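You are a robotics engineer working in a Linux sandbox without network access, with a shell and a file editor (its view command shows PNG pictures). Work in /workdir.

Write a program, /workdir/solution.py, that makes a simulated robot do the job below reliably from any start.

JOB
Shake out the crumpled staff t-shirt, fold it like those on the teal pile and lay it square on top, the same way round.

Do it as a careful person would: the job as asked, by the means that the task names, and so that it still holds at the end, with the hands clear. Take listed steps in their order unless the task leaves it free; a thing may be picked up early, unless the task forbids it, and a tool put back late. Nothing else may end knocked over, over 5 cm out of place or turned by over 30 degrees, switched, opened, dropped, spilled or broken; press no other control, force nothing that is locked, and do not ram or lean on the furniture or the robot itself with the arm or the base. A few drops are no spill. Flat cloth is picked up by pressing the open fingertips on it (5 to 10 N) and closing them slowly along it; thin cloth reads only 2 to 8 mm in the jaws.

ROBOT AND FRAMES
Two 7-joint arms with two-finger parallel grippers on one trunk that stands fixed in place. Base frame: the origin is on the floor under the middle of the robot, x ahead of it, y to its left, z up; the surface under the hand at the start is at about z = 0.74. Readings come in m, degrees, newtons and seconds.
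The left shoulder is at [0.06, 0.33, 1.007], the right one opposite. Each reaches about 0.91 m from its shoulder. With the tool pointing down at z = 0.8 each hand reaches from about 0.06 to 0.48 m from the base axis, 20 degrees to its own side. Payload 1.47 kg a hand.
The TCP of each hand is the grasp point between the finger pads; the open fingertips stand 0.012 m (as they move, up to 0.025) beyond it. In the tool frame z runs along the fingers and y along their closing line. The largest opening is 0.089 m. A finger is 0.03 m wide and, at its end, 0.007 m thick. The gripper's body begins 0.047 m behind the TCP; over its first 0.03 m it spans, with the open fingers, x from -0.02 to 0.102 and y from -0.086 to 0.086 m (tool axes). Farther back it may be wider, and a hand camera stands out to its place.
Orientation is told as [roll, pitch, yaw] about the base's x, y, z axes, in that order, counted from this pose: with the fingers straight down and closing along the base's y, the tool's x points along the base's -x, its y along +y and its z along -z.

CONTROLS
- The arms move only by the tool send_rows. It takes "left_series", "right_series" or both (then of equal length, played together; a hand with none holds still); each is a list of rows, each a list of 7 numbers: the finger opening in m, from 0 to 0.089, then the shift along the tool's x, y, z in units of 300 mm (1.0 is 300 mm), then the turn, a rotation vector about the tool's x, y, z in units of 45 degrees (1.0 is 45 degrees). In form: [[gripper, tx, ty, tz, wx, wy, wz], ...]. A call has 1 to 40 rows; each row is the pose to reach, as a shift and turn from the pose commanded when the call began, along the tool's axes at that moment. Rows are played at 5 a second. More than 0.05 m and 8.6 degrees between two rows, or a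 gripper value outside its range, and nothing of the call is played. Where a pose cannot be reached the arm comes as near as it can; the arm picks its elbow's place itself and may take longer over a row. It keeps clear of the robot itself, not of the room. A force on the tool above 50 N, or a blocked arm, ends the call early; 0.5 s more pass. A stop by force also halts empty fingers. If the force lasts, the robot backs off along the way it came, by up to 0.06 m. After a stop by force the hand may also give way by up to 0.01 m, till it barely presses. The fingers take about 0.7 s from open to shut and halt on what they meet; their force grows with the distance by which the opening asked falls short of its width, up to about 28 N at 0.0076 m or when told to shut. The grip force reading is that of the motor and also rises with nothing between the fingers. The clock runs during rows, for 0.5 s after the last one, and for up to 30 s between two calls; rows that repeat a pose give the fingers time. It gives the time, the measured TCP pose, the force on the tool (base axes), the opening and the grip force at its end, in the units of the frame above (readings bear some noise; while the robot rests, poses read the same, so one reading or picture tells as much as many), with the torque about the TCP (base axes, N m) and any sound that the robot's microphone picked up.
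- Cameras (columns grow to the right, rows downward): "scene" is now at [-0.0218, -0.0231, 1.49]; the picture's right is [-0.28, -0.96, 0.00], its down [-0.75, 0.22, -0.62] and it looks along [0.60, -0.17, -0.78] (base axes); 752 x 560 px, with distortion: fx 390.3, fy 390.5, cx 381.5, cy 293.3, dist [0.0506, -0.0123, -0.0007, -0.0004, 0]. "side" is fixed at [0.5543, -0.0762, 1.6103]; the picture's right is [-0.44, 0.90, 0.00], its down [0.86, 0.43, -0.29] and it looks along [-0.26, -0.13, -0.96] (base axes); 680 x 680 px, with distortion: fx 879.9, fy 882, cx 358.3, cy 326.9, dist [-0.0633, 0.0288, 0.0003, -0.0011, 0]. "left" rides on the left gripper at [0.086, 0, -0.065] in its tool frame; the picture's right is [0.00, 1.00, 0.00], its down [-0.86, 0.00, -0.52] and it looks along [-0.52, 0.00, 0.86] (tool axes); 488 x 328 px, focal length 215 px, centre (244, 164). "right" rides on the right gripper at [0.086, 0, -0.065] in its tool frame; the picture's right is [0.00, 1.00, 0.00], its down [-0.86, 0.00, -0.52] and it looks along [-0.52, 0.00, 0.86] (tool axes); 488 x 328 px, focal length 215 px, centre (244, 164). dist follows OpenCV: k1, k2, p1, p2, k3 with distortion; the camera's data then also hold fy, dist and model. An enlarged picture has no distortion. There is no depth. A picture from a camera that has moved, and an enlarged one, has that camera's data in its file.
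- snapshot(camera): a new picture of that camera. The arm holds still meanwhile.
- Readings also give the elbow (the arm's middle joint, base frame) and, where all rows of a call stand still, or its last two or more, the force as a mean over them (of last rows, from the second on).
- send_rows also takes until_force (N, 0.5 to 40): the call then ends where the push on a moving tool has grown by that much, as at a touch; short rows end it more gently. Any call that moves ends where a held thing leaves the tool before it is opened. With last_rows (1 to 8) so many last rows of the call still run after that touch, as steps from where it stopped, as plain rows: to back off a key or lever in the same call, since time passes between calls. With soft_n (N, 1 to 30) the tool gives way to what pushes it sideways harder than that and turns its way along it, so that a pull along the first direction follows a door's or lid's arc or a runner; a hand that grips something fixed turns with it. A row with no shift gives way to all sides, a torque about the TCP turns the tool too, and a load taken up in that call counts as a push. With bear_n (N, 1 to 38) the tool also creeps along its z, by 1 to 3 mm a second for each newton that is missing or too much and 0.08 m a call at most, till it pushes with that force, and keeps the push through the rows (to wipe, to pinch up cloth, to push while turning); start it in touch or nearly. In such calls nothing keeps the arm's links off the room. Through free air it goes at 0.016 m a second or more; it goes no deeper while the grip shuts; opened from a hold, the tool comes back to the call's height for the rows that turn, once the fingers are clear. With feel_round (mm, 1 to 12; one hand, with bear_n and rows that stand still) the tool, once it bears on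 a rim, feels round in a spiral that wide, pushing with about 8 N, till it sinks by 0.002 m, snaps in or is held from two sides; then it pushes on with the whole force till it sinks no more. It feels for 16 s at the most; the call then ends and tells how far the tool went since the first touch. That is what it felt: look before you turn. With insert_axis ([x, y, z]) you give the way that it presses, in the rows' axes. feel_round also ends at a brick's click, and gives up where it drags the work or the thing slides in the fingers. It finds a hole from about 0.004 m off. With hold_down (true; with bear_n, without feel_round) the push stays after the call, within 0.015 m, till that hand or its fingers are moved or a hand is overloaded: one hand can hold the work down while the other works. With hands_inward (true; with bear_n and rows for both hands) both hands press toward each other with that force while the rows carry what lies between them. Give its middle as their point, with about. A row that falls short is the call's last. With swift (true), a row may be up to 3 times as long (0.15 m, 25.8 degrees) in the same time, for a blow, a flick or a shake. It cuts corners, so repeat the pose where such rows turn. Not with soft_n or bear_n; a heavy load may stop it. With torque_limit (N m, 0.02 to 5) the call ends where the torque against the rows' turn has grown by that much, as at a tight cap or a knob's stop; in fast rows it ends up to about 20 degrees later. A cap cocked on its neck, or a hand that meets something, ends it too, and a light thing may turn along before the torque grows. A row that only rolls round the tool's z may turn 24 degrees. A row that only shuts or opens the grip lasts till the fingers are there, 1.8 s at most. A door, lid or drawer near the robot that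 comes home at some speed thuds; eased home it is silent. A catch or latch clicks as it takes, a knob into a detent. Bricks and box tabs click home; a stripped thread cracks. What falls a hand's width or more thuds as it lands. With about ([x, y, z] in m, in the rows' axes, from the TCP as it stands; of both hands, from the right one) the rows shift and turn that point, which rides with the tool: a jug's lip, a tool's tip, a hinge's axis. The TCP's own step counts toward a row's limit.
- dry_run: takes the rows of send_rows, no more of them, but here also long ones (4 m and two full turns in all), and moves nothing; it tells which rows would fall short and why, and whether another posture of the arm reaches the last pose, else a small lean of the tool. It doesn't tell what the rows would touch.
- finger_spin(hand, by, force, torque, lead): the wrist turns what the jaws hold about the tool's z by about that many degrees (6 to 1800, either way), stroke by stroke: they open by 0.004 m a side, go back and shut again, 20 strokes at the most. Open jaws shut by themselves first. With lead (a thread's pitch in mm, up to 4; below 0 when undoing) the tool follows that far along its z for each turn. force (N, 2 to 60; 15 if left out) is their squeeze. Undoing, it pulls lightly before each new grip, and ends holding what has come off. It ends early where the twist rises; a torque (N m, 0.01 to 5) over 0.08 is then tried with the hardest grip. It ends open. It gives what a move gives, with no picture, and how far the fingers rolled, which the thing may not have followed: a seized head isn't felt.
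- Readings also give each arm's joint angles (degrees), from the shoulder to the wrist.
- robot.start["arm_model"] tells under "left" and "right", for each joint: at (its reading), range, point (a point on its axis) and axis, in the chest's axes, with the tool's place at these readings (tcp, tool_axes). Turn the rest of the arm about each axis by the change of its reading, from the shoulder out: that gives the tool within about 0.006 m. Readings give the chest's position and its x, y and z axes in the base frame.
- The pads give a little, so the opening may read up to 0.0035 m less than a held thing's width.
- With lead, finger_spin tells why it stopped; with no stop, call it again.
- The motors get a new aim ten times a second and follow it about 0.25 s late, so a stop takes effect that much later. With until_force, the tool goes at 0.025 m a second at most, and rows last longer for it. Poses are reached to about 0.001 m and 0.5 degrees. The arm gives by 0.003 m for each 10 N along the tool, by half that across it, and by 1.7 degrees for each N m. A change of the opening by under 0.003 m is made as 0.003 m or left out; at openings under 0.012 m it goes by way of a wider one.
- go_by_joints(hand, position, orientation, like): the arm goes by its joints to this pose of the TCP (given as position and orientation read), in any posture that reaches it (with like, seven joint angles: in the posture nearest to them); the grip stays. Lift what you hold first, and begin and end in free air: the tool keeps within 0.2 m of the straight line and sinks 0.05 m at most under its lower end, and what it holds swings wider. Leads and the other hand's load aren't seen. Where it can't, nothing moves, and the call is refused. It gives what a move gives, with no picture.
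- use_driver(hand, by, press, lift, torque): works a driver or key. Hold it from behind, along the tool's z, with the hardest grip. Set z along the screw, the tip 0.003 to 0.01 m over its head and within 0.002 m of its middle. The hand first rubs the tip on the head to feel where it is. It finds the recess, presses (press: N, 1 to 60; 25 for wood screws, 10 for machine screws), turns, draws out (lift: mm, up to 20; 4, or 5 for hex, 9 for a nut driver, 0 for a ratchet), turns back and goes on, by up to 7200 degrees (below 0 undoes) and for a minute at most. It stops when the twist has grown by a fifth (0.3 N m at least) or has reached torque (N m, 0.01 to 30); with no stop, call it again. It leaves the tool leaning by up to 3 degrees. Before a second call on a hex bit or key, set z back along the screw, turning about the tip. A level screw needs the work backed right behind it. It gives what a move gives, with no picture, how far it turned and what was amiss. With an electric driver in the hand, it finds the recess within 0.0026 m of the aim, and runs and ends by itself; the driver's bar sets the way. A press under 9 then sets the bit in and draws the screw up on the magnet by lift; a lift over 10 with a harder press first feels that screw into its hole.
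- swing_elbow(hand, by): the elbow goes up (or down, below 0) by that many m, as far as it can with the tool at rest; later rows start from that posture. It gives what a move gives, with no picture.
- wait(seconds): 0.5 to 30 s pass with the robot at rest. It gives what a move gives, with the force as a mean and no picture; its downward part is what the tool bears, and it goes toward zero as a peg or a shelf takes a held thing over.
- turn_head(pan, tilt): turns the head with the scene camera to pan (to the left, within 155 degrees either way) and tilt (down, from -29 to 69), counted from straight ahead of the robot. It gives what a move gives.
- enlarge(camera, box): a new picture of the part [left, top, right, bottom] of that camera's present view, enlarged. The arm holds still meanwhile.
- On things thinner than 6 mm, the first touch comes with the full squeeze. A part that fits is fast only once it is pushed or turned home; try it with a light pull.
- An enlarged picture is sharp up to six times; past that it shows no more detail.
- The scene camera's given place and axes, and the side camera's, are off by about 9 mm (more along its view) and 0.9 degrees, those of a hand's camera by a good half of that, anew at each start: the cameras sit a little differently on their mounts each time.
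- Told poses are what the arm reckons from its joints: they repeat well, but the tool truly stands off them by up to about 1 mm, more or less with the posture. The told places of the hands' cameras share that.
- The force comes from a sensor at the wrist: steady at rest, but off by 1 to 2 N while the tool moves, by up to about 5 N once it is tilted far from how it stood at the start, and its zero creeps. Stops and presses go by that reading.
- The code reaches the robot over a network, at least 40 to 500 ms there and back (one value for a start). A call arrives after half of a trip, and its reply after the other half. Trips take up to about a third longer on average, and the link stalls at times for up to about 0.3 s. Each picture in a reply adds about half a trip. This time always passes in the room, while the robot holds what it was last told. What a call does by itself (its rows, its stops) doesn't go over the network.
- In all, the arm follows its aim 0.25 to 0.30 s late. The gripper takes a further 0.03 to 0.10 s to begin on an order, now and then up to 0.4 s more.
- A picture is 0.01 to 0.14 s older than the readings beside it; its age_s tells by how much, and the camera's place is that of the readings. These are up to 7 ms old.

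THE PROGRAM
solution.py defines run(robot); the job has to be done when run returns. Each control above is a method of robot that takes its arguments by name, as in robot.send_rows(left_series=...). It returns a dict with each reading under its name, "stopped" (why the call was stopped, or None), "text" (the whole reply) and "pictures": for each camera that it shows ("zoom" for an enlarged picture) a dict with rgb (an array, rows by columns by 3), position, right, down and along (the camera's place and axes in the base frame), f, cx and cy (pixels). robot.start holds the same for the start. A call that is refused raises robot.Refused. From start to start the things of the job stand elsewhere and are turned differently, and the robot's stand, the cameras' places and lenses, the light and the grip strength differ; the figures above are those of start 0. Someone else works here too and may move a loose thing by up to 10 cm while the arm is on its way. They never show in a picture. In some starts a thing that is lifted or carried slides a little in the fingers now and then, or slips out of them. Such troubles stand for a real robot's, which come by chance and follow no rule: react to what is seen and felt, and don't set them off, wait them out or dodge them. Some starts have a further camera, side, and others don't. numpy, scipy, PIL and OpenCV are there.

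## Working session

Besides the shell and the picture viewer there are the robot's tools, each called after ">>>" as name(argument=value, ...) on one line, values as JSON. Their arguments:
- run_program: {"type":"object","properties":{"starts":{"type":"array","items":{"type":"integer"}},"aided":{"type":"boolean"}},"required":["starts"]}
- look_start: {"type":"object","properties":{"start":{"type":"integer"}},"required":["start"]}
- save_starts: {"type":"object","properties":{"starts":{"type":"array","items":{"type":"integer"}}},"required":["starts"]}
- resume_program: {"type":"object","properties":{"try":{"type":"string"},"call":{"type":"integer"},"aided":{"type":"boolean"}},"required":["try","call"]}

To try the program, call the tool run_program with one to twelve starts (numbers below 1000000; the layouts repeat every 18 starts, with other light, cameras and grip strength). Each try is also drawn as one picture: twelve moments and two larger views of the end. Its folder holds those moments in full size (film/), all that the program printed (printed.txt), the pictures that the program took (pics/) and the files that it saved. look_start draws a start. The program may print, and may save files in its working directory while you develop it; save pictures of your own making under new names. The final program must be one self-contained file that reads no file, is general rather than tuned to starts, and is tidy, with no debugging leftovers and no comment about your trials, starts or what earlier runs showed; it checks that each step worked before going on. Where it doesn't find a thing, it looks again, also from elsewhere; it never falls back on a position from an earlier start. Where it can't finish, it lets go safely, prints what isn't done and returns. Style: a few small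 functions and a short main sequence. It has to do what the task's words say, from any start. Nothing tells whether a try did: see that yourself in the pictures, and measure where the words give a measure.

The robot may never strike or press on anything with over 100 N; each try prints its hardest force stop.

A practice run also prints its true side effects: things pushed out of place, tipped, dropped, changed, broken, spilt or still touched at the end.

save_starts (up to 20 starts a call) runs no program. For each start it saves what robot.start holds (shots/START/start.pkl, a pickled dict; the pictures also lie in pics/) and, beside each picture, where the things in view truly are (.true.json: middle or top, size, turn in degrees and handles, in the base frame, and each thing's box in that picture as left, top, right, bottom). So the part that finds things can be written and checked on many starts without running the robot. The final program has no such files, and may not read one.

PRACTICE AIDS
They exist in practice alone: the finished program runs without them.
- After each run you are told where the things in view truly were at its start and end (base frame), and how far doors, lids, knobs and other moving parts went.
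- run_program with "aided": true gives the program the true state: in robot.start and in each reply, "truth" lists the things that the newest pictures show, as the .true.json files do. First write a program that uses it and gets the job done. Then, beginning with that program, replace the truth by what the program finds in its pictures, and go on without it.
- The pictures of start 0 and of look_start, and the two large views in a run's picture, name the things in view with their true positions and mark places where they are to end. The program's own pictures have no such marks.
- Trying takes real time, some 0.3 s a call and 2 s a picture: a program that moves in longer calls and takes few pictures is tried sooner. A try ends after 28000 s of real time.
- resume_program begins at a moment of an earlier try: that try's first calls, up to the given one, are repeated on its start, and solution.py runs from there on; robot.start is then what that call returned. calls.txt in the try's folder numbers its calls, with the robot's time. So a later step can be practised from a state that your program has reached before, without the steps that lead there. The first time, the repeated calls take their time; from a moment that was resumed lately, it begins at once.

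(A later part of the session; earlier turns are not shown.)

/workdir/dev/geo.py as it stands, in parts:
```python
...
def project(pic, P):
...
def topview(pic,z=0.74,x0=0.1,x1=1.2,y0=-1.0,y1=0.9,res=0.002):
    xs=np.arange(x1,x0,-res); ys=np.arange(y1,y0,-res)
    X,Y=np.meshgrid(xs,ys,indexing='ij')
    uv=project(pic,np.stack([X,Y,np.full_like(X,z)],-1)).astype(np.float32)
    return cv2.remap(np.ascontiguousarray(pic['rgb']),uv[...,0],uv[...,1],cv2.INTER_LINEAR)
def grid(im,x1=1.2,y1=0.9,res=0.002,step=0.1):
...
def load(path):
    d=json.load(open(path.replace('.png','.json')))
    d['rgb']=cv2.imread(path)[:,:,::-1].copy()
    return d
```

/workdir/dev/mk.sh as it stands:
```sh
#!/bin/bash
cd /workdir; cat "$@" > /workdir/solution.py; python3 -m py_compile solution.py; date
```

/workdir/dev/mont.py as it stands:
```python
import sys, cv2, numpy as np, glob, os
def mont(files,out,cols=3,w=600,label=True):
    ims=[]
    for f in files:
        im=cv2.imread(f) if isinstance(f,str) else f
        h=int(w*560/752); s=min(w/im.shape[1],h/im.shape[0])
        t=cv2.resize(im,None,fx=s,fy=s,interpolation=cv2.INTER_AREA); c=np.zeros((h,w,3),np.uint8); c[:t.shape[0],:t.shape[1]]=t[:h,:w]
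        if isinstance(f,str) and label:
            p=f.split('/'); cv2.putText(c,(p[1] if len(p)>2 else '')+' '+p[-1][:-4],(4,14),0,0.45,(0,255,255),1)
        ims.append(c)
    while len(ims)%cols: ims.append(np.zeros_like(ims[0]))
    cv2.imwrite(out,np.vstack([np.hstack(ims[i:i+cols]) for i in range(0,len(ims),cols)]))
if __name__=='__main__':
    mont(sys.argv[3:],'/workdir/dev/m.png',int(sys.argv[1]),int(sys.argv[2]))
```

>>> run_program(starts=[5,4,1,11,3,2,13,9,12,6,16,8], aided=true)

```text
start 5: the program ran to its end; ended at 160 s after 63 calls; force stops 0; side effects: none; picture: runs/005_start5/film.png
truly, at the start (base frame, m): teal staff t-shirt middle [0.495, 0.028, 0.782], its own corners (two of the hem, then the upper outer ends) [[0.47, 0.086, 0.742], [0.404, 0.037, 0.741], [0.528, -0.036, 0.741], [0.401, 0.15, 0.741]], the middle of its top edge [0.522, 0.031, 0.748], 13% lying open; folded teal t-shirt middle [0.425, -0.424, 0.769], turned -89.0 degrees; folded teal t-shirt middle [0.431, -0.432, 0.749], turned -91.0 degrees
truly, at the end (base frame, m): teal staff t-shirt middle [0.499, 0.135, 0.748], its own corners (two of the hem, then the upper outer ends) [[0.264, 0.342, 0.764], [0.253, -0.082, 0.761], [0.695, -0.125, 0.749], [0.615, 0.378, 0.749]], the middle of its top edge [0.758, 0.157, 0.742], 74% lying open; folded teal t-shirt middle [0.425, -0.424, 0.769], turned -89.0 degrees; folded teal t-shirt middle [0.431, -0.432, 0.749], turned -91.0 degrees

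start 4: the program ran to its end; ended at 138 s after 41 calls; force stops 0; side effects: none; picture: runs/005_start4/film.png
truly, at the start (base frame, m): teal staff t-shirt middle [0.467, 0.002, 0.782], its own corners (two of the hem, then the upper outer ends) [[0.433, 0.055, 0.742], [0.376, -0.005, 0.741], [0.511, -0.056, 0.741], [0.354, 0.105, 0.741]], the middle of its top edge [0.494, 0.009, 0.748], 13% lying open; folded teal t-shirt middle [0.425, -0.424, 0.769], turned -89.0 degrees; folded teal t-shirt middle [0.431, -0.432, 0.749], turned -91.0 degrees
truly, at the end (base frame, m): teal staff t-shirt middle [0.529, 0.131, 0.745], its own corners (two of the hem, then the upper outer ends) [[0.789, 0.371, 0.764], [0.793, -0.084, 0.75], [0.339, -0.129, 0.742], [0.318, 0.351, 0.765]], the middle of its top edge [0.22, 0.124, 0.742], 82% lying open; folded teal t-shirt middle [0.425, -0.424, 0.769], turned -89.0 degrees; folded teal t-shirt middle [0.431, -0.432, 0.749], turned -91.0 degrees

start 1: the program ran to its end; ended at 133 s after 41 calls; force stops 0; side effects: none; picture: runs/005_start1/film.png
truly, at the start (base frame, m): teal staff t-shirt middle [0.449, 0.064, 0.782], its own corners (two of the hem, then the upper outer ends) [[0.41, 0.113, 0.742], [0.36, 0.048, 0.741], [0.498, 0.011, 0.741], [0.326, 0.156, 0.741]], the middle of its top edge [0.475, 0.074, 0.748], 13% lying open; folded teal t-shirt middle [0.425, -0.424, 0.769], turned -89.0 degrees; folded teal t-shirt middle [0.431, -0.432, 0.749], turned -91.0 degrees
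truly, at the end (base frame, m): teal staff t-shirt middle [0.511, 0.108, 0.747], its own corners (two of the hem, then the upper outer ends) [[0.261, 0.344, 0.763], [0.252, -0.081, 0.746], [0.64, -0.171, 0.741], [0.714, 0.381, 0.752]], the middle of its top edge [0.769, 0.085, 0.742], 78% lying open; folded teal t-shirt middle [0.425, -0.424, 0.769], turned -89.0 degrees; folded teal t-shirt middle [0.431, -0.432, 0.749], turned -91.0 degrees

start 11: the program ran to its end; ended at 123 s after 41 calls; force stops 0; side effects: none; picture: runs/005_start11/film.png
truly, at the start (base frame, m): teal staff t-shirt middle [0.472, -0.066, 0.782], its own corners (two of the hem, then the upper outer ends) [[0.471, -0.003, 0.742], [0.391, -0.024, 0.741], [0.479, -0.137, 0.741], [0.43, 0.082, 0.741]], the middle of its top edge [0.499, -0.073, 0.748], 13% lying open; folded teal t-shirt middle [0.425, -0.524, 0.769], turned -89.0 degrees; folded teal t-shirt middle [0.431, -0.532, 0.749], turned -91.0 degrees
truly, at the end (base frame, m): teal staff t-shirt middle [0.534, 0.018, 0.747], its own corners (two of the hem, then the upper outer ends) [[0.791, 0.247, 0.75], [0.796, -0.187, 0.746], [0.387, -0.232, 0.747], [0.338, 0.337, 0.747]], the middle of its top edge [0.287, 0.007, 0.742], 76% lying open; folded teal t-shirt middle [0.425, -0.524, 0.769], turned -89.0 degrees; folded teal t-shirt middle [0.431, -0.532, 0.749], turned -91.0 degrees

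start 3: the program ran to its end; ended at 151 s after 63 calls; force stops 0; side effects: none; picture: runs/005_start3/film.png
truly, at the start (base frame, m): teal staff t-shirt middle [0.511, -0.049, 0.782], its own corners (two of the hem, then the upper outer ends) [[0.499, 0.013, 0.742], [0.424, -0.022, 0.741], [0.53, -0.119, 0.741], [0.445, 0.089, 0.741]], the middle of its top edge [0.539, -0.052, 0.748], 13% lying open; folded teal t-shirt middle [0.475, -0.474, 0.769], turned -89.0 degrees; folded teal t-shirt middle [0.481, -0.482, 0.749], turned -91.0 degrees
truly, at the end (base frame, m): teal staff t-shirt middle [0.547, 0.062, 0.747], its own corners (two of the hem, then the upper outer ends) [[0.304, 0.293, 0.754], [0.3, -0.128, 0.754], [0.722, -0.213, 0.745], [0.757, 0.303, 0.758]], the middle of its top edge [0.752, 0.057, 0.742], 75% lying open; folded teal t-shirt middle [0.475, -0.474, 0.769], turned -89.0 degrees; folded teal t-shirt middle [0.481, -0.482, 0.749], turned -91.0 degrees

start 2: the program ran to its end; ended at 144 s after 41 calls; force stops 0; side effects: none; picture: runs/005_start2/film.png
truly, at the start (base frame, m): teal staff t-shirt middle [0.503, -0.037, 0.782], its own corners (two of the hem, then the upper outer ends) [[0.492, 0.025, 0.742], [0.417, -0.007, 0.741], [0.52, -0.107, 0.741], [0.44, 0.103, 0.741]], the middle of its top edge [0.53, -0.041, 0.748], 13% lying open; folded teal t-shirt middle [0.475, -0.524, 0.769], turned -89.0 degrees; folded teal t-shirt middle [0.481, -0.532, 0.749], turned -91.0 degrees
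truly, at the end (base frame, m): teal staff t-shirt middle [0.552, 0.007, 0.748], its own corners (two of the hem, then the upper outer ends) [[0.305, 0.233, 0.755], [0.312, -0.194, 0.747], [0.639, -0.213, 0.741], [0.775, 0.232, 0.766]], the middle of its top edge [0.769, -0.007, 0.742], 73% lying open; folded teal t-shirt middle [0.475, -0.524, 0.769], turned -89.0 degrees; folded teal t-shirt middle [0.481, -0.532, 0.749], turned -91.0 degrees

start 13: the program ran to its end; ended at 137 s after 41 calls; force stops 0; side effects: none; picture: runs/005_start13/film.png
truly, at the start (base frame, m): teal staff t-shirt middle [0.557, -0.032, 0.782], its own corners (two of the hem, then the upper outer ends) [[0.527, 0.024, 0.742], [0.466, -0.033, 0.741], [0.597, -0.092, 0.741], [0.451, 0.079, 0.741]], the middle of its top edge [0.584, -0.026, 0.748], 13% lying open; folded teal t-shirt middle [0.525, -0.474, 0.769], turned -89.0 degrees; folded teal t-shirt middle [0.531, -0.482, 0.749], turned -91.0 degrees
truly, at the end (base frame, m): teal staff t-shirt middle [0.535, 0.079, 0.744], its own corners (two of the hem, then the upper outer ends) [[0.804, 0.308, 0.757], [0.802, -0.151, 0.75], [0.362, -0.189, 0.748], [0.335, 0.315, 0.758]], the middle of its top edge [0.275, 0.079, 0.685], 80% lying open

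start 9: the program ran to its end; ended at 136 s after 41 calls; force stops 0; side effects: none; picture: runs/005_start9/film.png
truly, at the start (base frame, m): teal staff t-shirt middle [0.536, -0.155, 0.782], its own corners (two of the hem, then the upper outer ends) [[0.505, -0.101, 0.742], [0.445, -0.158, 0.741], [0.577, -0.215, 0.741], [0.429, -0.046, 0.741]], the middle of its top edge [0.563, -0.15, 0.748], 13% lying open; folded teal t-shirt middle [0.525, -0.524, 0.769], turned -89.0 degrees; folded teal t-shirt middle [0.531, -0.532, 0.749], turned -91.0 degrees
truly, at the end (base frame, m): teal staff t-shirt middle [0.591, 0.044, 0.749], its own corners (two of the hem, then the upper outer ends) [[0.354, 0.223, 0.754], [0.35, -0.163, 0.745], [0.765, -0.19, 0.762], [0.665, 0.29, 0.741]], the middle of its top edge [0.764, 0.052, 0.742], 69% lying open

start 12: the program ran to its end; ended at 160 s after 63 calls; force stops 0; side effects: none; picture: runs/005_start12/film.png
truly, at the start (base frame, m): teal staff t-shirt middle [0.654, -0.165, 0.782], its own corners (two of the hem, then the upper outer ends) [[0.649, -0.102, 0.742], [0.57, -0.128, 0.741], [0.664, -0.236, 0.741], [0.604, -0.02, 0.741]], the middle of its top edge [0.68, -0.171, 0.748], 13% lying open; folded teal t-shirt middle [0.625, -0.624, 0.769], turned -89.0 degrees
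truly, at the end (base frame, m): teal staff t-shirt middle [0.611, 0.031, 0.749], its own corners (two of the hem, then the upper outer ends) [[0.736, 0.227, 0.754], [0.793, -0.234, 0.743], [0.432, -0.213, 0.743], [0.455, 0.184, 0.774]], the middle of its top edge [0.381, 0.079, 0.725], 63% lying open

start 6: the program ran to its end; ended at 162 s after 63 calls; force stops 0; side effects: none; picture: runs/005_start6/film.png
truly, at the start (base frame, m): teal staff t-shirt middle [0.416, 0.263, 0.782], its own corners (two of the hem, then the upper outer ends) [[0.39, 0.321, 0.742], [0.325, 0.269, 0.741], [0.451, 0.2, 0.741], [0.319, 0.382, 0.741]], the middle of its top edge [0.444, 0.267, 0.748], 13% lying open; folded teal t-shirt middle [0.425, -0.224, 0.769], turned -89.0 degrees; folded teal t-shirt middle [0.431, -0.232, 0.749], turned -91.0 degrees
truly, at the end (base frame, m): teal staff t-shirt middle [0.544, 0.3, 0.747], its own corners (two of the hem, then the upper outer ends) [[0.79, 0.526, 0.761], [0.795, 0.117, 0.746], [0.387, 0.047, 0.741], [0.327, 0.535, 0.752]], the middle of its top edge [0.262, 0.285, 0.743], 75% lying open

start 16: the program ran to its end; ended at 149 s after 41 calls; force stops 0; side effects: none; picture: runs/005_start16/film.png
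truly, at the start (base frame, m): teal staff t-shirt middle [0.493, 0.122, 0.782], its own corners (two of the hem, then the upper outer ends) [[0.459, 0.175, 0.742], [0.402, 0.115, 0.741], [0.536, 0.064, 0.741], [0.38, 0.226, 0.741]], the middle of its top edge [0.52, 0.129, 0.748], 13% lying open; folded teal t-shirt middle [0.425, -0.324, 0.769], turned -89.0 degrees
truly, at the end (base frame, m): teal staff t-shirt middle [0.539, 0.21, 0.747], its own corners (two of the hem, then the upper outer ends) [[0.795, 0.436, 0.756], [0.781, -0.01, 0.749], [0.451, -0.026, 0.741], [0.366, 0.499, 0.773]], the middle of its top edge [0.233, 0.202, 0.742], 79% lying open

start 8: the program ran to its end; ended at 136 s after 41 calls; force stops 0; side effects: none; picture: runs/005_start8/film.png
truly, at the start (base frame, m): teal staff t-shirt middle [0.634, -0.169, 0.782], its own corners (two of the hem, then the upper outer ends) [[0.621, -0.107, 0.742], [0.547, -0.143, 0.741], [0.655, -0.238, 0.741], [0.565, -0.032, 0.741]], the middle of its top edge [0.662, -0.172, 0.748], 13% lying open; folded teal t-shirt middle [0.575, -0.574, 0.769], turned -89.0 degrees; folded teal t-shirt middle [0.581, -0.582, 0.749], turned -91.0 degrees
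truly, at the end (base frame, m): teal staff t-shirt middle [0.593, -0.025, 0.749], its own corners (two of the hem, then the upper outer ends) [[0.397, 0.203, 0.743], [0.396, -0.208, 0.755], [0.73, -0.23, 0.769], [0.799, 0.206, 0.755]], the middle of its top edge [0.807, -0.038, 0.742], 63% lying open
```

```bash
cd /workdir; ls runs; ls runs/005_start5; cut -c1-210 runs/005_start5/log.txt | tail -52
```

```text
002_start12
003_start5
004_start13
004_start3
004_start5
004_start6
005_start1
005_start11
005_start12
005_start13
005_start16
005_start2
005_start3
005_start4
005_start5
005_start6
005_start8
005_start9
cal10.pkl
cal11.pkl
cal16.pkl
cal17.pkl
cal22.pkl
cal23.pkl
calls.txt
film
film.png
log.txt
pics
printed.txt
solution.py
24 go_by_joints clk 33.2 real 4 | l [0.35, 0.45, 1.076] F[-0.3, 0.4, -0.1] o0.04 | r [0.62, -0.1, 0.888] F[0.2, 1.9, -2.9] o0.04 
25 go_by_joints clk 36.1 real 3 | l [0.35, 0.45, 1.076] F[0.1, 0.4, -0.1] o0.04 | r [0.35, -0.45, 1.076] F[0.3, -0.5, 0.0] o0.04 
26 send_rows clk 38.6 real 3 | l [0.251, 0.579, 1.1] F[-0.1, 0.3, 0.0] o0.0496 | r [0.251, -0.579, 1.101] F[-0.1, 0.1, 0.2] o0.05 
27 snapshot clk 38.6 real 1 | l [0.251, 0.579, 1.1] F[-0.1, 0.3, 0.0] o0.0496 | r [0.251, -0.579, 1.101] F[-0.1, 0.1, 0.2] o0.05 
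LOOK start [[0.47, 0.086, 0.742], [0.404, 0.037, 0.741], [0.528, -0.036, 0.741], [0.401, 0.15, 0.741]] [0.522, 0.031, 0.748] 0.13 0.869
28 send_rows clk 42.2 real 7 | l [0.421, 0.149, 0.751] F[0.0, 0.1, 0.2] o0.0496 | r [0.251, -0.58, 1.101] F[0.1, 0.2, -0.2] o0.05 
29 send_rows clk 46.2 real 48 | l [0.423, 0.149, 0.744] F[0.0, -1.0, 6.4] o0.0048 | r [0.251, -0.58, 1.101] F[0.1, 0.4, -0.1] o0.05 
30 send_rows clk 51.9 real 82 | l [0.455, -0.156, 1.495] F[0.7, 0.2, -1.5] o0.0044 | r [0.251, -0.58, 1.101] F[-0.1, -0.2, -0.3] o0.05 
31 send_rows clk 56.5 real 60 | l [0.454, 0.444, 0.898] F[0.1, -0.2, -0.1] o0.004 | r [0.251, -0.58, 1.101] F[0.0, 0.1, -0.2] o0.05 
32 snapshot clk 56.5 real 2 | l [0.454, 0.444, 0.898] F[0.1, -0.2, -0.1] o0.004 | r [0.251, -0.58, 1.101] F[0.0, 0.1, -0.2] o0.05 
LOOK rope [[0.493, 0.077, 0.742], [0.363, -0.15, 0.743], [0.519, -0.025, 0.741], [0.44, 0.45, 0.892]] [0.478, 0.249, 0.741] 0.26 0.916
33 send_rows clk 61.7 real 66 | l [0.454, 0.444, 0.898] F[0.1, 0.1, -0.4] o0.004 | r [0.367, -0.127, 0.75] F[0.1, 0.1, 0.2] o0.05 
34 send_rows clk 69.8 real 98 | l [0.453, 0.444, 0.898] F[0.1, 0.2, -0.3] o0.004 | r [0.368, -0.125, 0.745] F[0.8, -0.7, 6.6] o0.0044 
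35 send_rows clk 73.3 real 46 | l [0.5, 0.426, 1.25] F[0.1, -0.2, -0.7] o0.004 | r [0.502, -0.173, 1.246] F[-0.1, -0.9, -1.0] o0.002 
36 send_rows clk 76.6 real 30 | l [0.5, 0.484, 1.25] F[-0.1, -2.2, -1.0] o0.004 | r [0.501, -0.232, 1.25] F[-0.6, 1.5, -0.8] o0.002 stopped in row 3 (right hand): the force on the tool changed by as much as was
span 0.7159608589846564
37 snapshot clk 76.6 real 3 | l [0.5, 0.484, 1.25] F[-0.1, -2.2, -1.0] o0.004 | r [0.501, -0.232, 1.25] F[-0.6, 1.5, -0.8] o0.002 
LOOK diag hang [[0.471, 0.058, 0.991], [0.484, -0.23, 1.238], [0.533, 0.009, 0.813], [0.49, 0.491, 1.24]] [0.526, 0.354, 0.948] 0.16 1.279
38 send_rows clk 79.0 real 27 | l [0.74, 0.481, 1.19] F[0.1, -1.9, -0.7] o0.004 | r [0.739, -0.227, 1.188] F[-1.8, 0.0, -1.2] o0.002 
39 send_rows clk 83.7 real 56 | l [0.231, 0.477, 0.755] F[0.6, -1.6, 0.3] o0.004 | r [0.231, -0.226, 0.755] F[0.9, 1.6, 1.4] o0.002 
40 send_rows clk 86.2 real 22 | l [0.23, 0.478, 0.754] F[0.0, 0.3, -0.2] o0.0596 | r [0.231, -0.226, 0.755] F[-0.1, -0.2, -0.2] o0.06 
41 send_rows clk 90.8 real 14 | l [0.25, 0.581, 1.1] F[0.0, 0.4, 0.1] o0.0508 | r [0.251, -0.579, 1.102] F[0.2, -0.2, -0.1] o0.0512 
42 snapshot clk 90.8 real 2 | l [0.25, 0.581, 1.1] F[0.0, 0.4, 0.1] o0.0508 | r [0.251, -0.579, 1.102] F[0.2, -0.2, -0.1] o0.0512 
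LOOK diag laid [[0.473, 0.052, 0.742], [0.237, -0.226, 0.742], [0.682, -0.008, 0.75], [0.226, 0.49, 0.749]] [0.563, 0.345, 0.742] 0.65 0.771
43 send_rows clk 95.5 real 8 | l [0.236, 0.468, 0.752] F[0.1, 0.5, -0.2] o0.0508 | r [0.66, 0.002, 0.75] F[-0.1, -0.4, -0.6] o0.0512 
44 send_rows clk 103.8 real 106 | l [0.238, 0.469, 0.743] F[-0.2, -0.5, 5.6] o0.0044 | r [0.661, 0.003, 0.743] F[0.7, -0.2, 6.0] o0.0048 
45 send_rows clk 108.6 real 64 | l [0.499, 0.375, 1.348] F[-0.1, 0.1, -0.6] o0.0044 | r [0.503, -0.124, 1.345] F[-1.2, -1.4, -1.6] o0.0048 
46 send_rows clk 112.7 real 49 | l [0.501, 0.453, 1.35] F[0.0, -2.5, -0.7] o0.0044 | r [0.5, -0.2, 1.35] F[-1.5, 1.1, -1.3] o0.004 stopped in row 3 (right hand): the force on the tool changed by as much as was 
span 0.6530148243994236
47 snapshot clk 112.7 real 2 | l [0.501, 0.453, 1.35] F[0.0, -2.5, -0.7] o0.0044 | r [0.5, -0.2, 1.35] F[-1.5, 1.1, -1.3] o0.004 
LOOK sleeves hang [[0.475, 0.329, 0.836], [0.471, -0.1, 0.825], [0.517, -0.2, 1.369], [0.513, 0.449, 1.376]] [0.504, 0.131, 1.231] 0.12 1.376
48 send_rows clk 115.3 real 27 | l [0.79, 0.447, 1.29] F[0.3, -1.8, -0.7] o0.0044 | r [0.79, -0.196, 1.291] F[-2.5, -0.6, -2.6] o0.004 
49 send_rows clk 120.3 real 65 | l [0.229, 0.451, 0.755] F[0.1, -1.9, -0.5] o0.0044 | r [0.232, -0.2, 0.754] F[0.0, 2.5, 0.1] o0.004 
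50 send_rows clk 121.6 real 16 | l [0.229, 0.451, 0.755] F[0.1, 0.3, -0.3] o0.06 | r [0.232, -0.2, 0.754] F[0.2, 0.1, 0.1] o0.0604 
51 send_rows clk 124.8 real 14 | l [0.251, 0.58, 1.101] F[0.4, 0.8, 0.0] o0.0496 | r [0.252, -0.581, 1.099] F[0.1, -0.3, 0.2] o0.05 
52 snapshot clk 124.8 real 1 | l [0.251, 0.58, 1.101] F[0.4, 0.8, 0.0] o0.0496 | r [0.252, -0.581, 1.099] F[0.1, -0.3, 0.2] o0.05 
LOOK sleeves laid [[0.657, 0.348, 0.75], [0.703, -0.102, 0.745], [0.253, -0.198, 0.766], [0.24, 0.454, 0.776]] [0.309, 0.13, 0.746] 0.74 0.776
53 send_rows clk 129.4 real 11 | l [0.638, 0.332, 0.752] F[0.0, 0.3, -0.1] o0.0496 | r [0.68, -0.089, 0.749] F[-0.1, 0.1, 0.0] o0.05 
54 send_rows clk 137.4 real 143 | l [0.64, 0.331, 0.742] F[-0.2, -1.3, 6.8] o0.0036 | r [0.681, -0.085, 0.744] F[-1.1, 1.6, 7.2] o0.0048 
55 send_rows clk 141.5 real 66 | l [0.504, 0.288, 1.414] F[0.6, 0.7, -1.3] o0.0032 | r [0.502, -0.034, 1.414] F[-1.5, -1.6, -2.5] o0.0044 
56 send_rows clk 144.8 real 30 | l [0.499, 0.341, 1.421] F[0.1, -2.1, -0.5] o0.0036 | r [0.499, -0.09, 1.42] F[-2.0, 0.6, -2.3] o0.0048 stopped in row 2 (left hand): the force on the tool changed by as much as 
span 0.43037668788568506
57 snapshot clk 144.8 real 3 | l [0.499, 0.341, 1.421] F[0.1, -2.1, -0.5] o0.0036 | r [0.499, -0.09, 1.42] F[-2.0, 0.6, -2.3] o0.0048 
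LOOK hem hang [[0.5, 0.342, 1.442], [0.512, -0.093, 1.43], [0.5, -0.104, 0.869], [0.458, 0.392, 0.903]] [0.474, 0.161, 0.786] 0.11 1.455
58 send_rows clk 147.6 real 27 | l [0.801, 0.337, 1.371] F[0.2, -1.4, -0.6] o0.0032 | r [0.8, -0.086, 1.369] F[-2.7, -0.7, -3.5] o0.0044 
59 send_rows clk 154.3 real 65 | l [0.243, 0.337, 0.764] F[-0.1, -0.8, 0.1] o0.0036 | r [0.232, -0.082, 0.753] F[0.4, 1.1, 0.7] o0.0044 
   !! ["left hand out of reach, approached as far as the arm can: row 25 (row 25: the arm would meet the robot's body; short by 0.016 m and 0.0 degrees)"]
60 send_rows clk 155.8 real 12 | l [0.243, 0.337, 0.764] F[0.0, 0.4, -0.3] o0.06 | r [0.232, -0.082, 0.753] F[0.0, 0.0, 0.1] o0.06 
61 send_rows clk 159.6 real 10 | l [0.249, 0.581, 1.099] F[0.4, 0.1, -0.6] o0.0508 | r [0.252, -0.58, 1.1] F[0.2, -0.3, 0.1] o0.0508 
62 snapshot clk 159.6 real 1 | l [0.249, 0.581, 1.099] F[0.4, 0.1, -0.6] o0.0508 | r [0.252, -0.58, 1.1] F[0.2, -0.3, 0.1] o0.0508 
LOOK hem laid [[0.264, 0.342, 0.764], [0.253, -0.082, 0.761], [0.695, -0.125, 0.749], [0.615, 0.378, 0.749]] [0.758, 0.157, 0.742] 0.74 0.781
63 enlarge clk 159.6 real 1 | l [0.249, 0.581, 1.099] F[0.4, 0.1, -0.6] o0.0508 | r [0.252, -0.58, 1.1] F[0.2, -0.3, 0.1] o0.0508 
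```

```bash
cd /workdir
cat > dev/tops.py <<'E'
import sys,glob; sys.path.insert(0,'/workdir/dev')
from geo import *
def tops(run,starts,idx,out='/workdir/dev/m.png',res=0.0028,x0=0.12,x1=1.0,y0=-0.55,y1=0.7):
    rows=[]
    for s in starts:
        fs=sorted(glob.glob(f'/workdir/runs/{run}_start{s}/pics/*_scene.png')); row=[]
        for i in idx:
            try: f=fs[i]; im=topview(load(f),0.745,x0,x1,y0,y1,res)[:,:,::-1].copy(); cv2.putText(im,f'{s}:{f.split("/")[-1][:3]}',(3,14),0,0.5,(0,255,255),1)
            except IndexError: im=np.zeros_like(rows[0][:,:rows[0].shape[1]//len(idx)]) if rows else None
            row.append(im)
        rows.append(np.hstack(row))
    cv2.imwrite(out,np.vstack(rows))
if __name__=='__main__':
    tops(sys.argv[1],eval(sys.argv[2]),eval(sys.argv[3]),**(eval('dict(%s)'%sys.argv[4]) if len(sys.argv)>4 else {}))
E
python3 dev/tops.py 005 "[5,4,11,3,13]" "[-7,-5,-3,-1]"
```

```text
(no output)
```

View /workdir/dev/m.png

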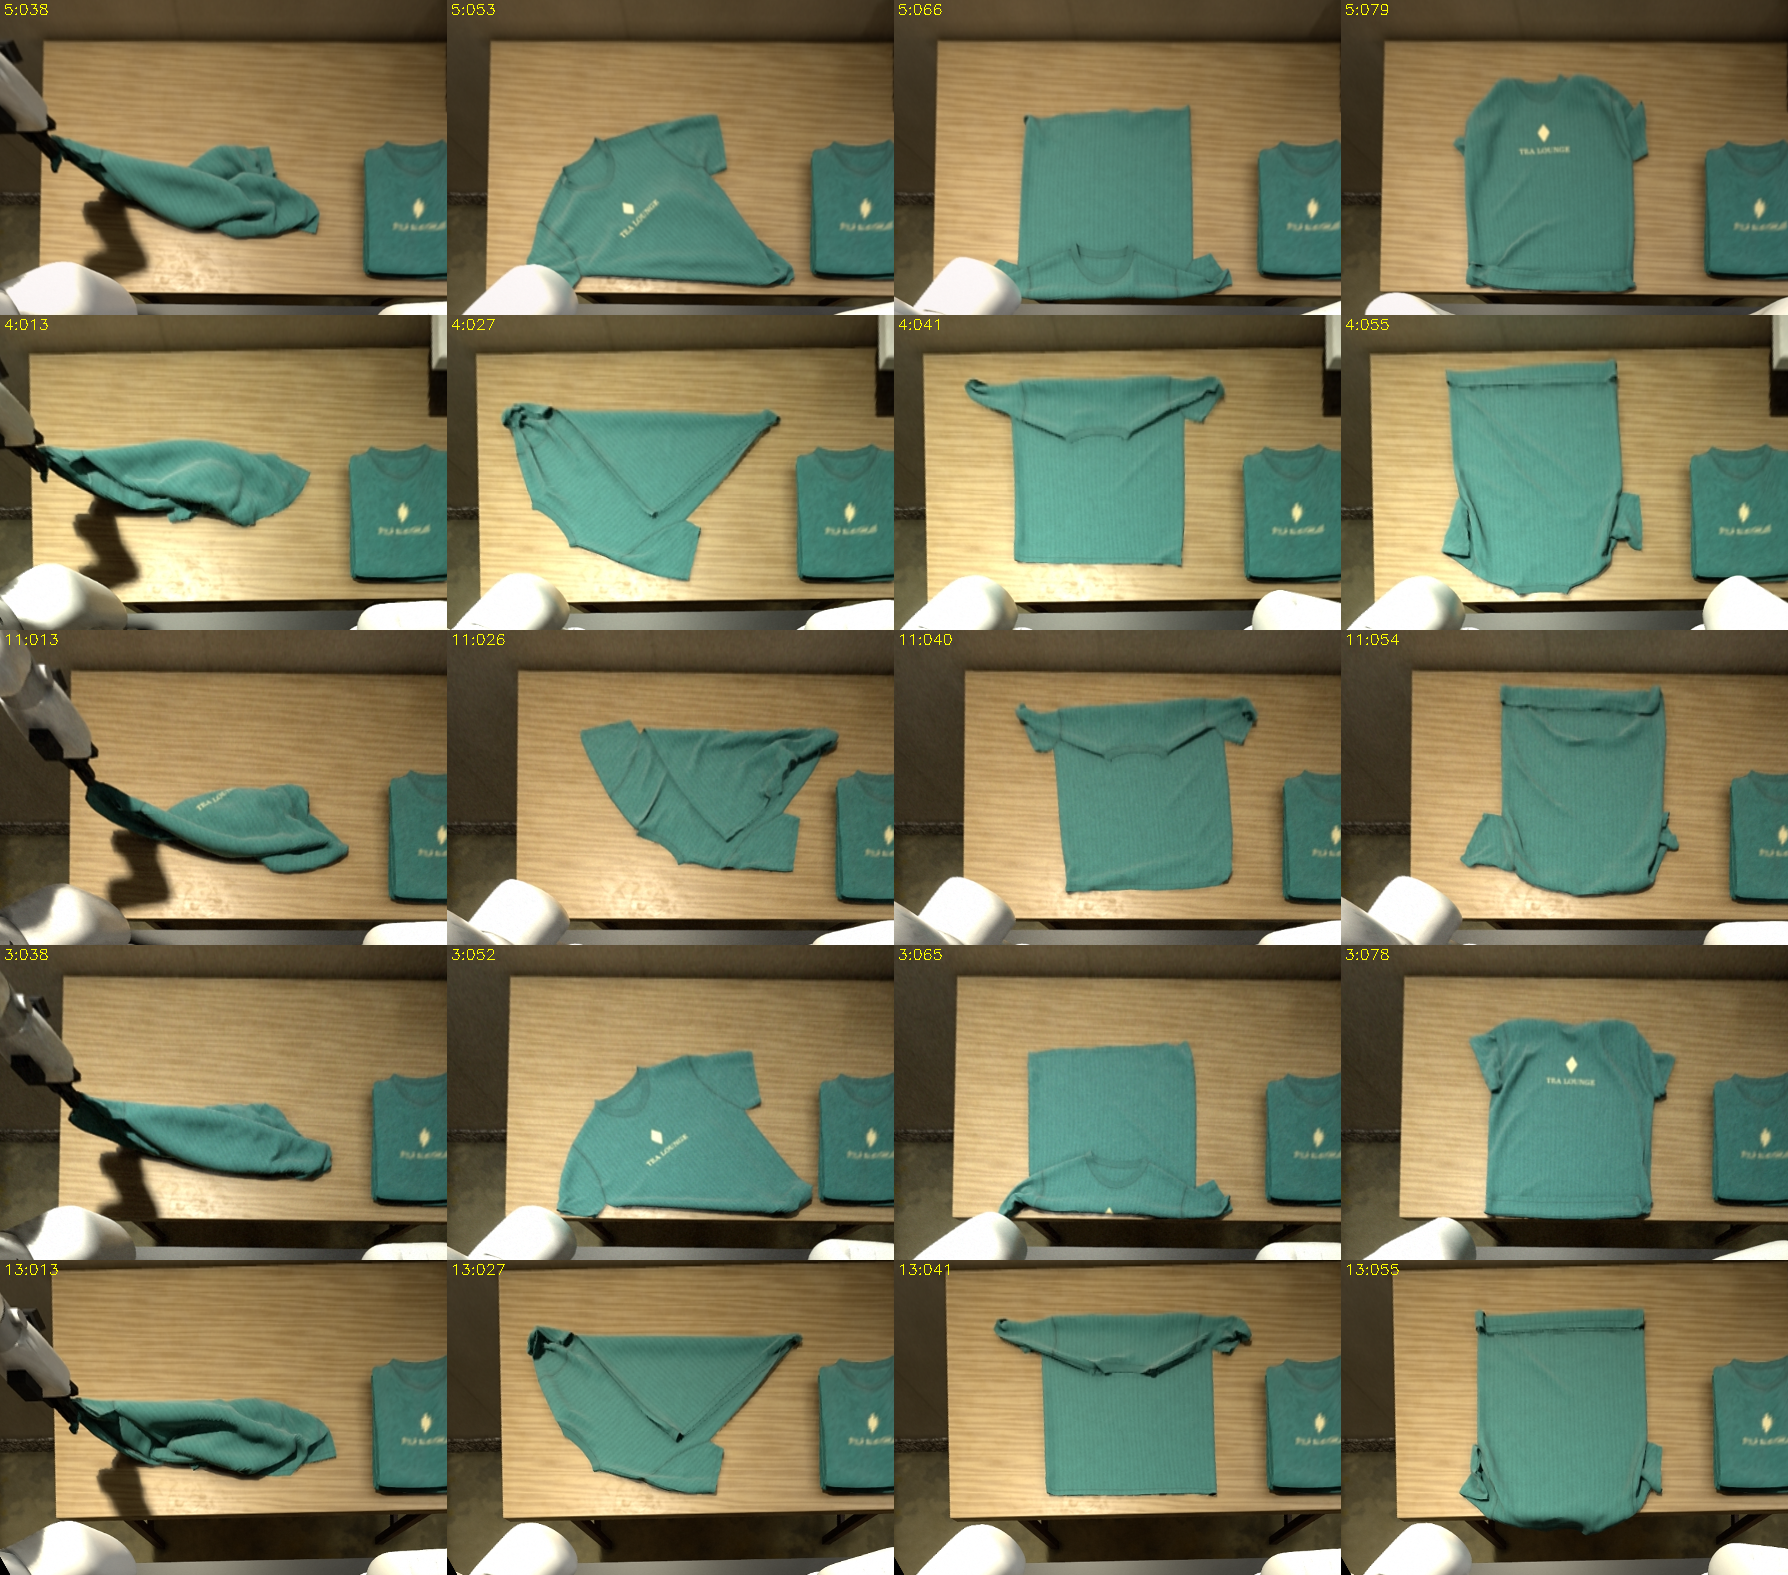

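```bash
cd /workdir
python3 -c "
import sys,glob; sys.path.insert(0,'dev')
from geo import *
from mont import mont
ims=[]
for s in (5,12):
  for f in sorted(glob.glob(f'runs/005_start{s}/cal*.pkl')):
    z,p,R,o=pickle.load(open(f,'rb')); im=np.ascontiguousarray(z['rgb'][:,:,::-1])
    for sg in (1,-1):
        P=[p+R@np.array([x,sg*(o/2+y),zz]) for x,y,zz in ((.015,0,.024),(-.015,0,.024),(-.015,.007,.024),(.015,.007,.024))]
        cv2.polylines(im,[project(z,P).astype(np.int32)],True,(0,0,255),1)
    ims.append(im)
mont(ims,'dev/m.png',4,450)
ims=[grid(topview(load(f),0.744,0.15,0.9,-0.35,0.6,0.001),0.9,0.6,0.001,0.05)[:,:,::-1] for f in ('runs/005_start3/pics/052_scene.png','runs/005_start11/pics/026_scene.png')]
cv2.imwrite('dev/m2.png',np.hstack(ims))
"; grep -h 'LOOK diag laid' runs/005_start{3,11,5,4,13}/log.txt;  grep -h 'span' runs/005_start*/log.txt | cut -c1-10 | tr '\n' ' '; grep '!!' runs/005_start*/log.txt | cut -c1-220
```

```text
LOOK diag laid [[0.525, -0.026, 0.742], [0.334, -0.273, 0.742], [0.723, -0.124, 0.749], [0.286, 0.372, 0.741]] [0.617, 0.223, 0.742] 0.67 0.78
LOOK diag laid [[0.41, -0.084, 0.75], [0.672, -0.321, 0.747], [0.327, -0.247, 0.742], [0.69, 0.319, 0.741]] [0.4, 0.096, 0.742] 0.58 0.782
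LOOK diag laid [[0.473, 0.052, 0.742], [0.237, -0.226, 0.742], [0.682, -0.008, 0.75], [0.226, 0.49, 0.749]] [0.563, 0.345, 0.742] 0.65 0.771
LOOK diag laid [[0.435, 0.1, 0.755], [0.681, -0.243, 0.748], [0.252, 0.038, 0.748], [0.686, 0.506, 0.771]] [0.412, 0.379, 0.742] 0.63 0.779
LOOK diag laid [[0.507, 0.044, 0.764], [0.76, -0.289, 0.753], [0.359, -0.018, 0.741], [0.75, 0.448, 0.763]] [0.485, 0.327, 0.742] 0.62 0.784
span 0.762 span 0.655 span 0.422 span 0.619 span 0.635 span 0.424 span 0.643 span 0.609 span 0.432 span 0.749 span 0.690 span 0.451 span 0.751 span 0.674 span 0.418 span 0.619 span 0.652 span 0.404 span 0.650 span 0.611 span 0.420 span 0.742 span 0.689 span 0.431 span 0.715 span 0.653 span 0.430 span 0.713 span 0.613 span 0.408 span 0.746 span 0.633 span 0.427 span 0.635 span 0.648 span 0.398 runs/005_start1/log.txt:   !! ["right hand out of reach, approached as far as the arm can: row 19 (row 19: the arm would meet the robot's body; short by 0.007 m and 0.0 degrees)"]
runs/005_start1/log.txt:   !! ["left hand out of reach, approached as far as the arm can: row 25 (row 25: the arm would meet the robot's body; short by 0.018 m and 0.0 degrees)"]
runs/005_start12/log.txt:   !! ['left hand out of reach, approached as far as the arm can: row 22 (row 22: the arm is stretched; short by 0.005 m and 0.0 degrees)']
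runs/005_start5/log.txt:   !! ["left hand out of reach, approached as far as the arm can: row 25 (row 25: the arm would meet the robot's body; short by 0.016 m and 0.0 degrees)"]
```

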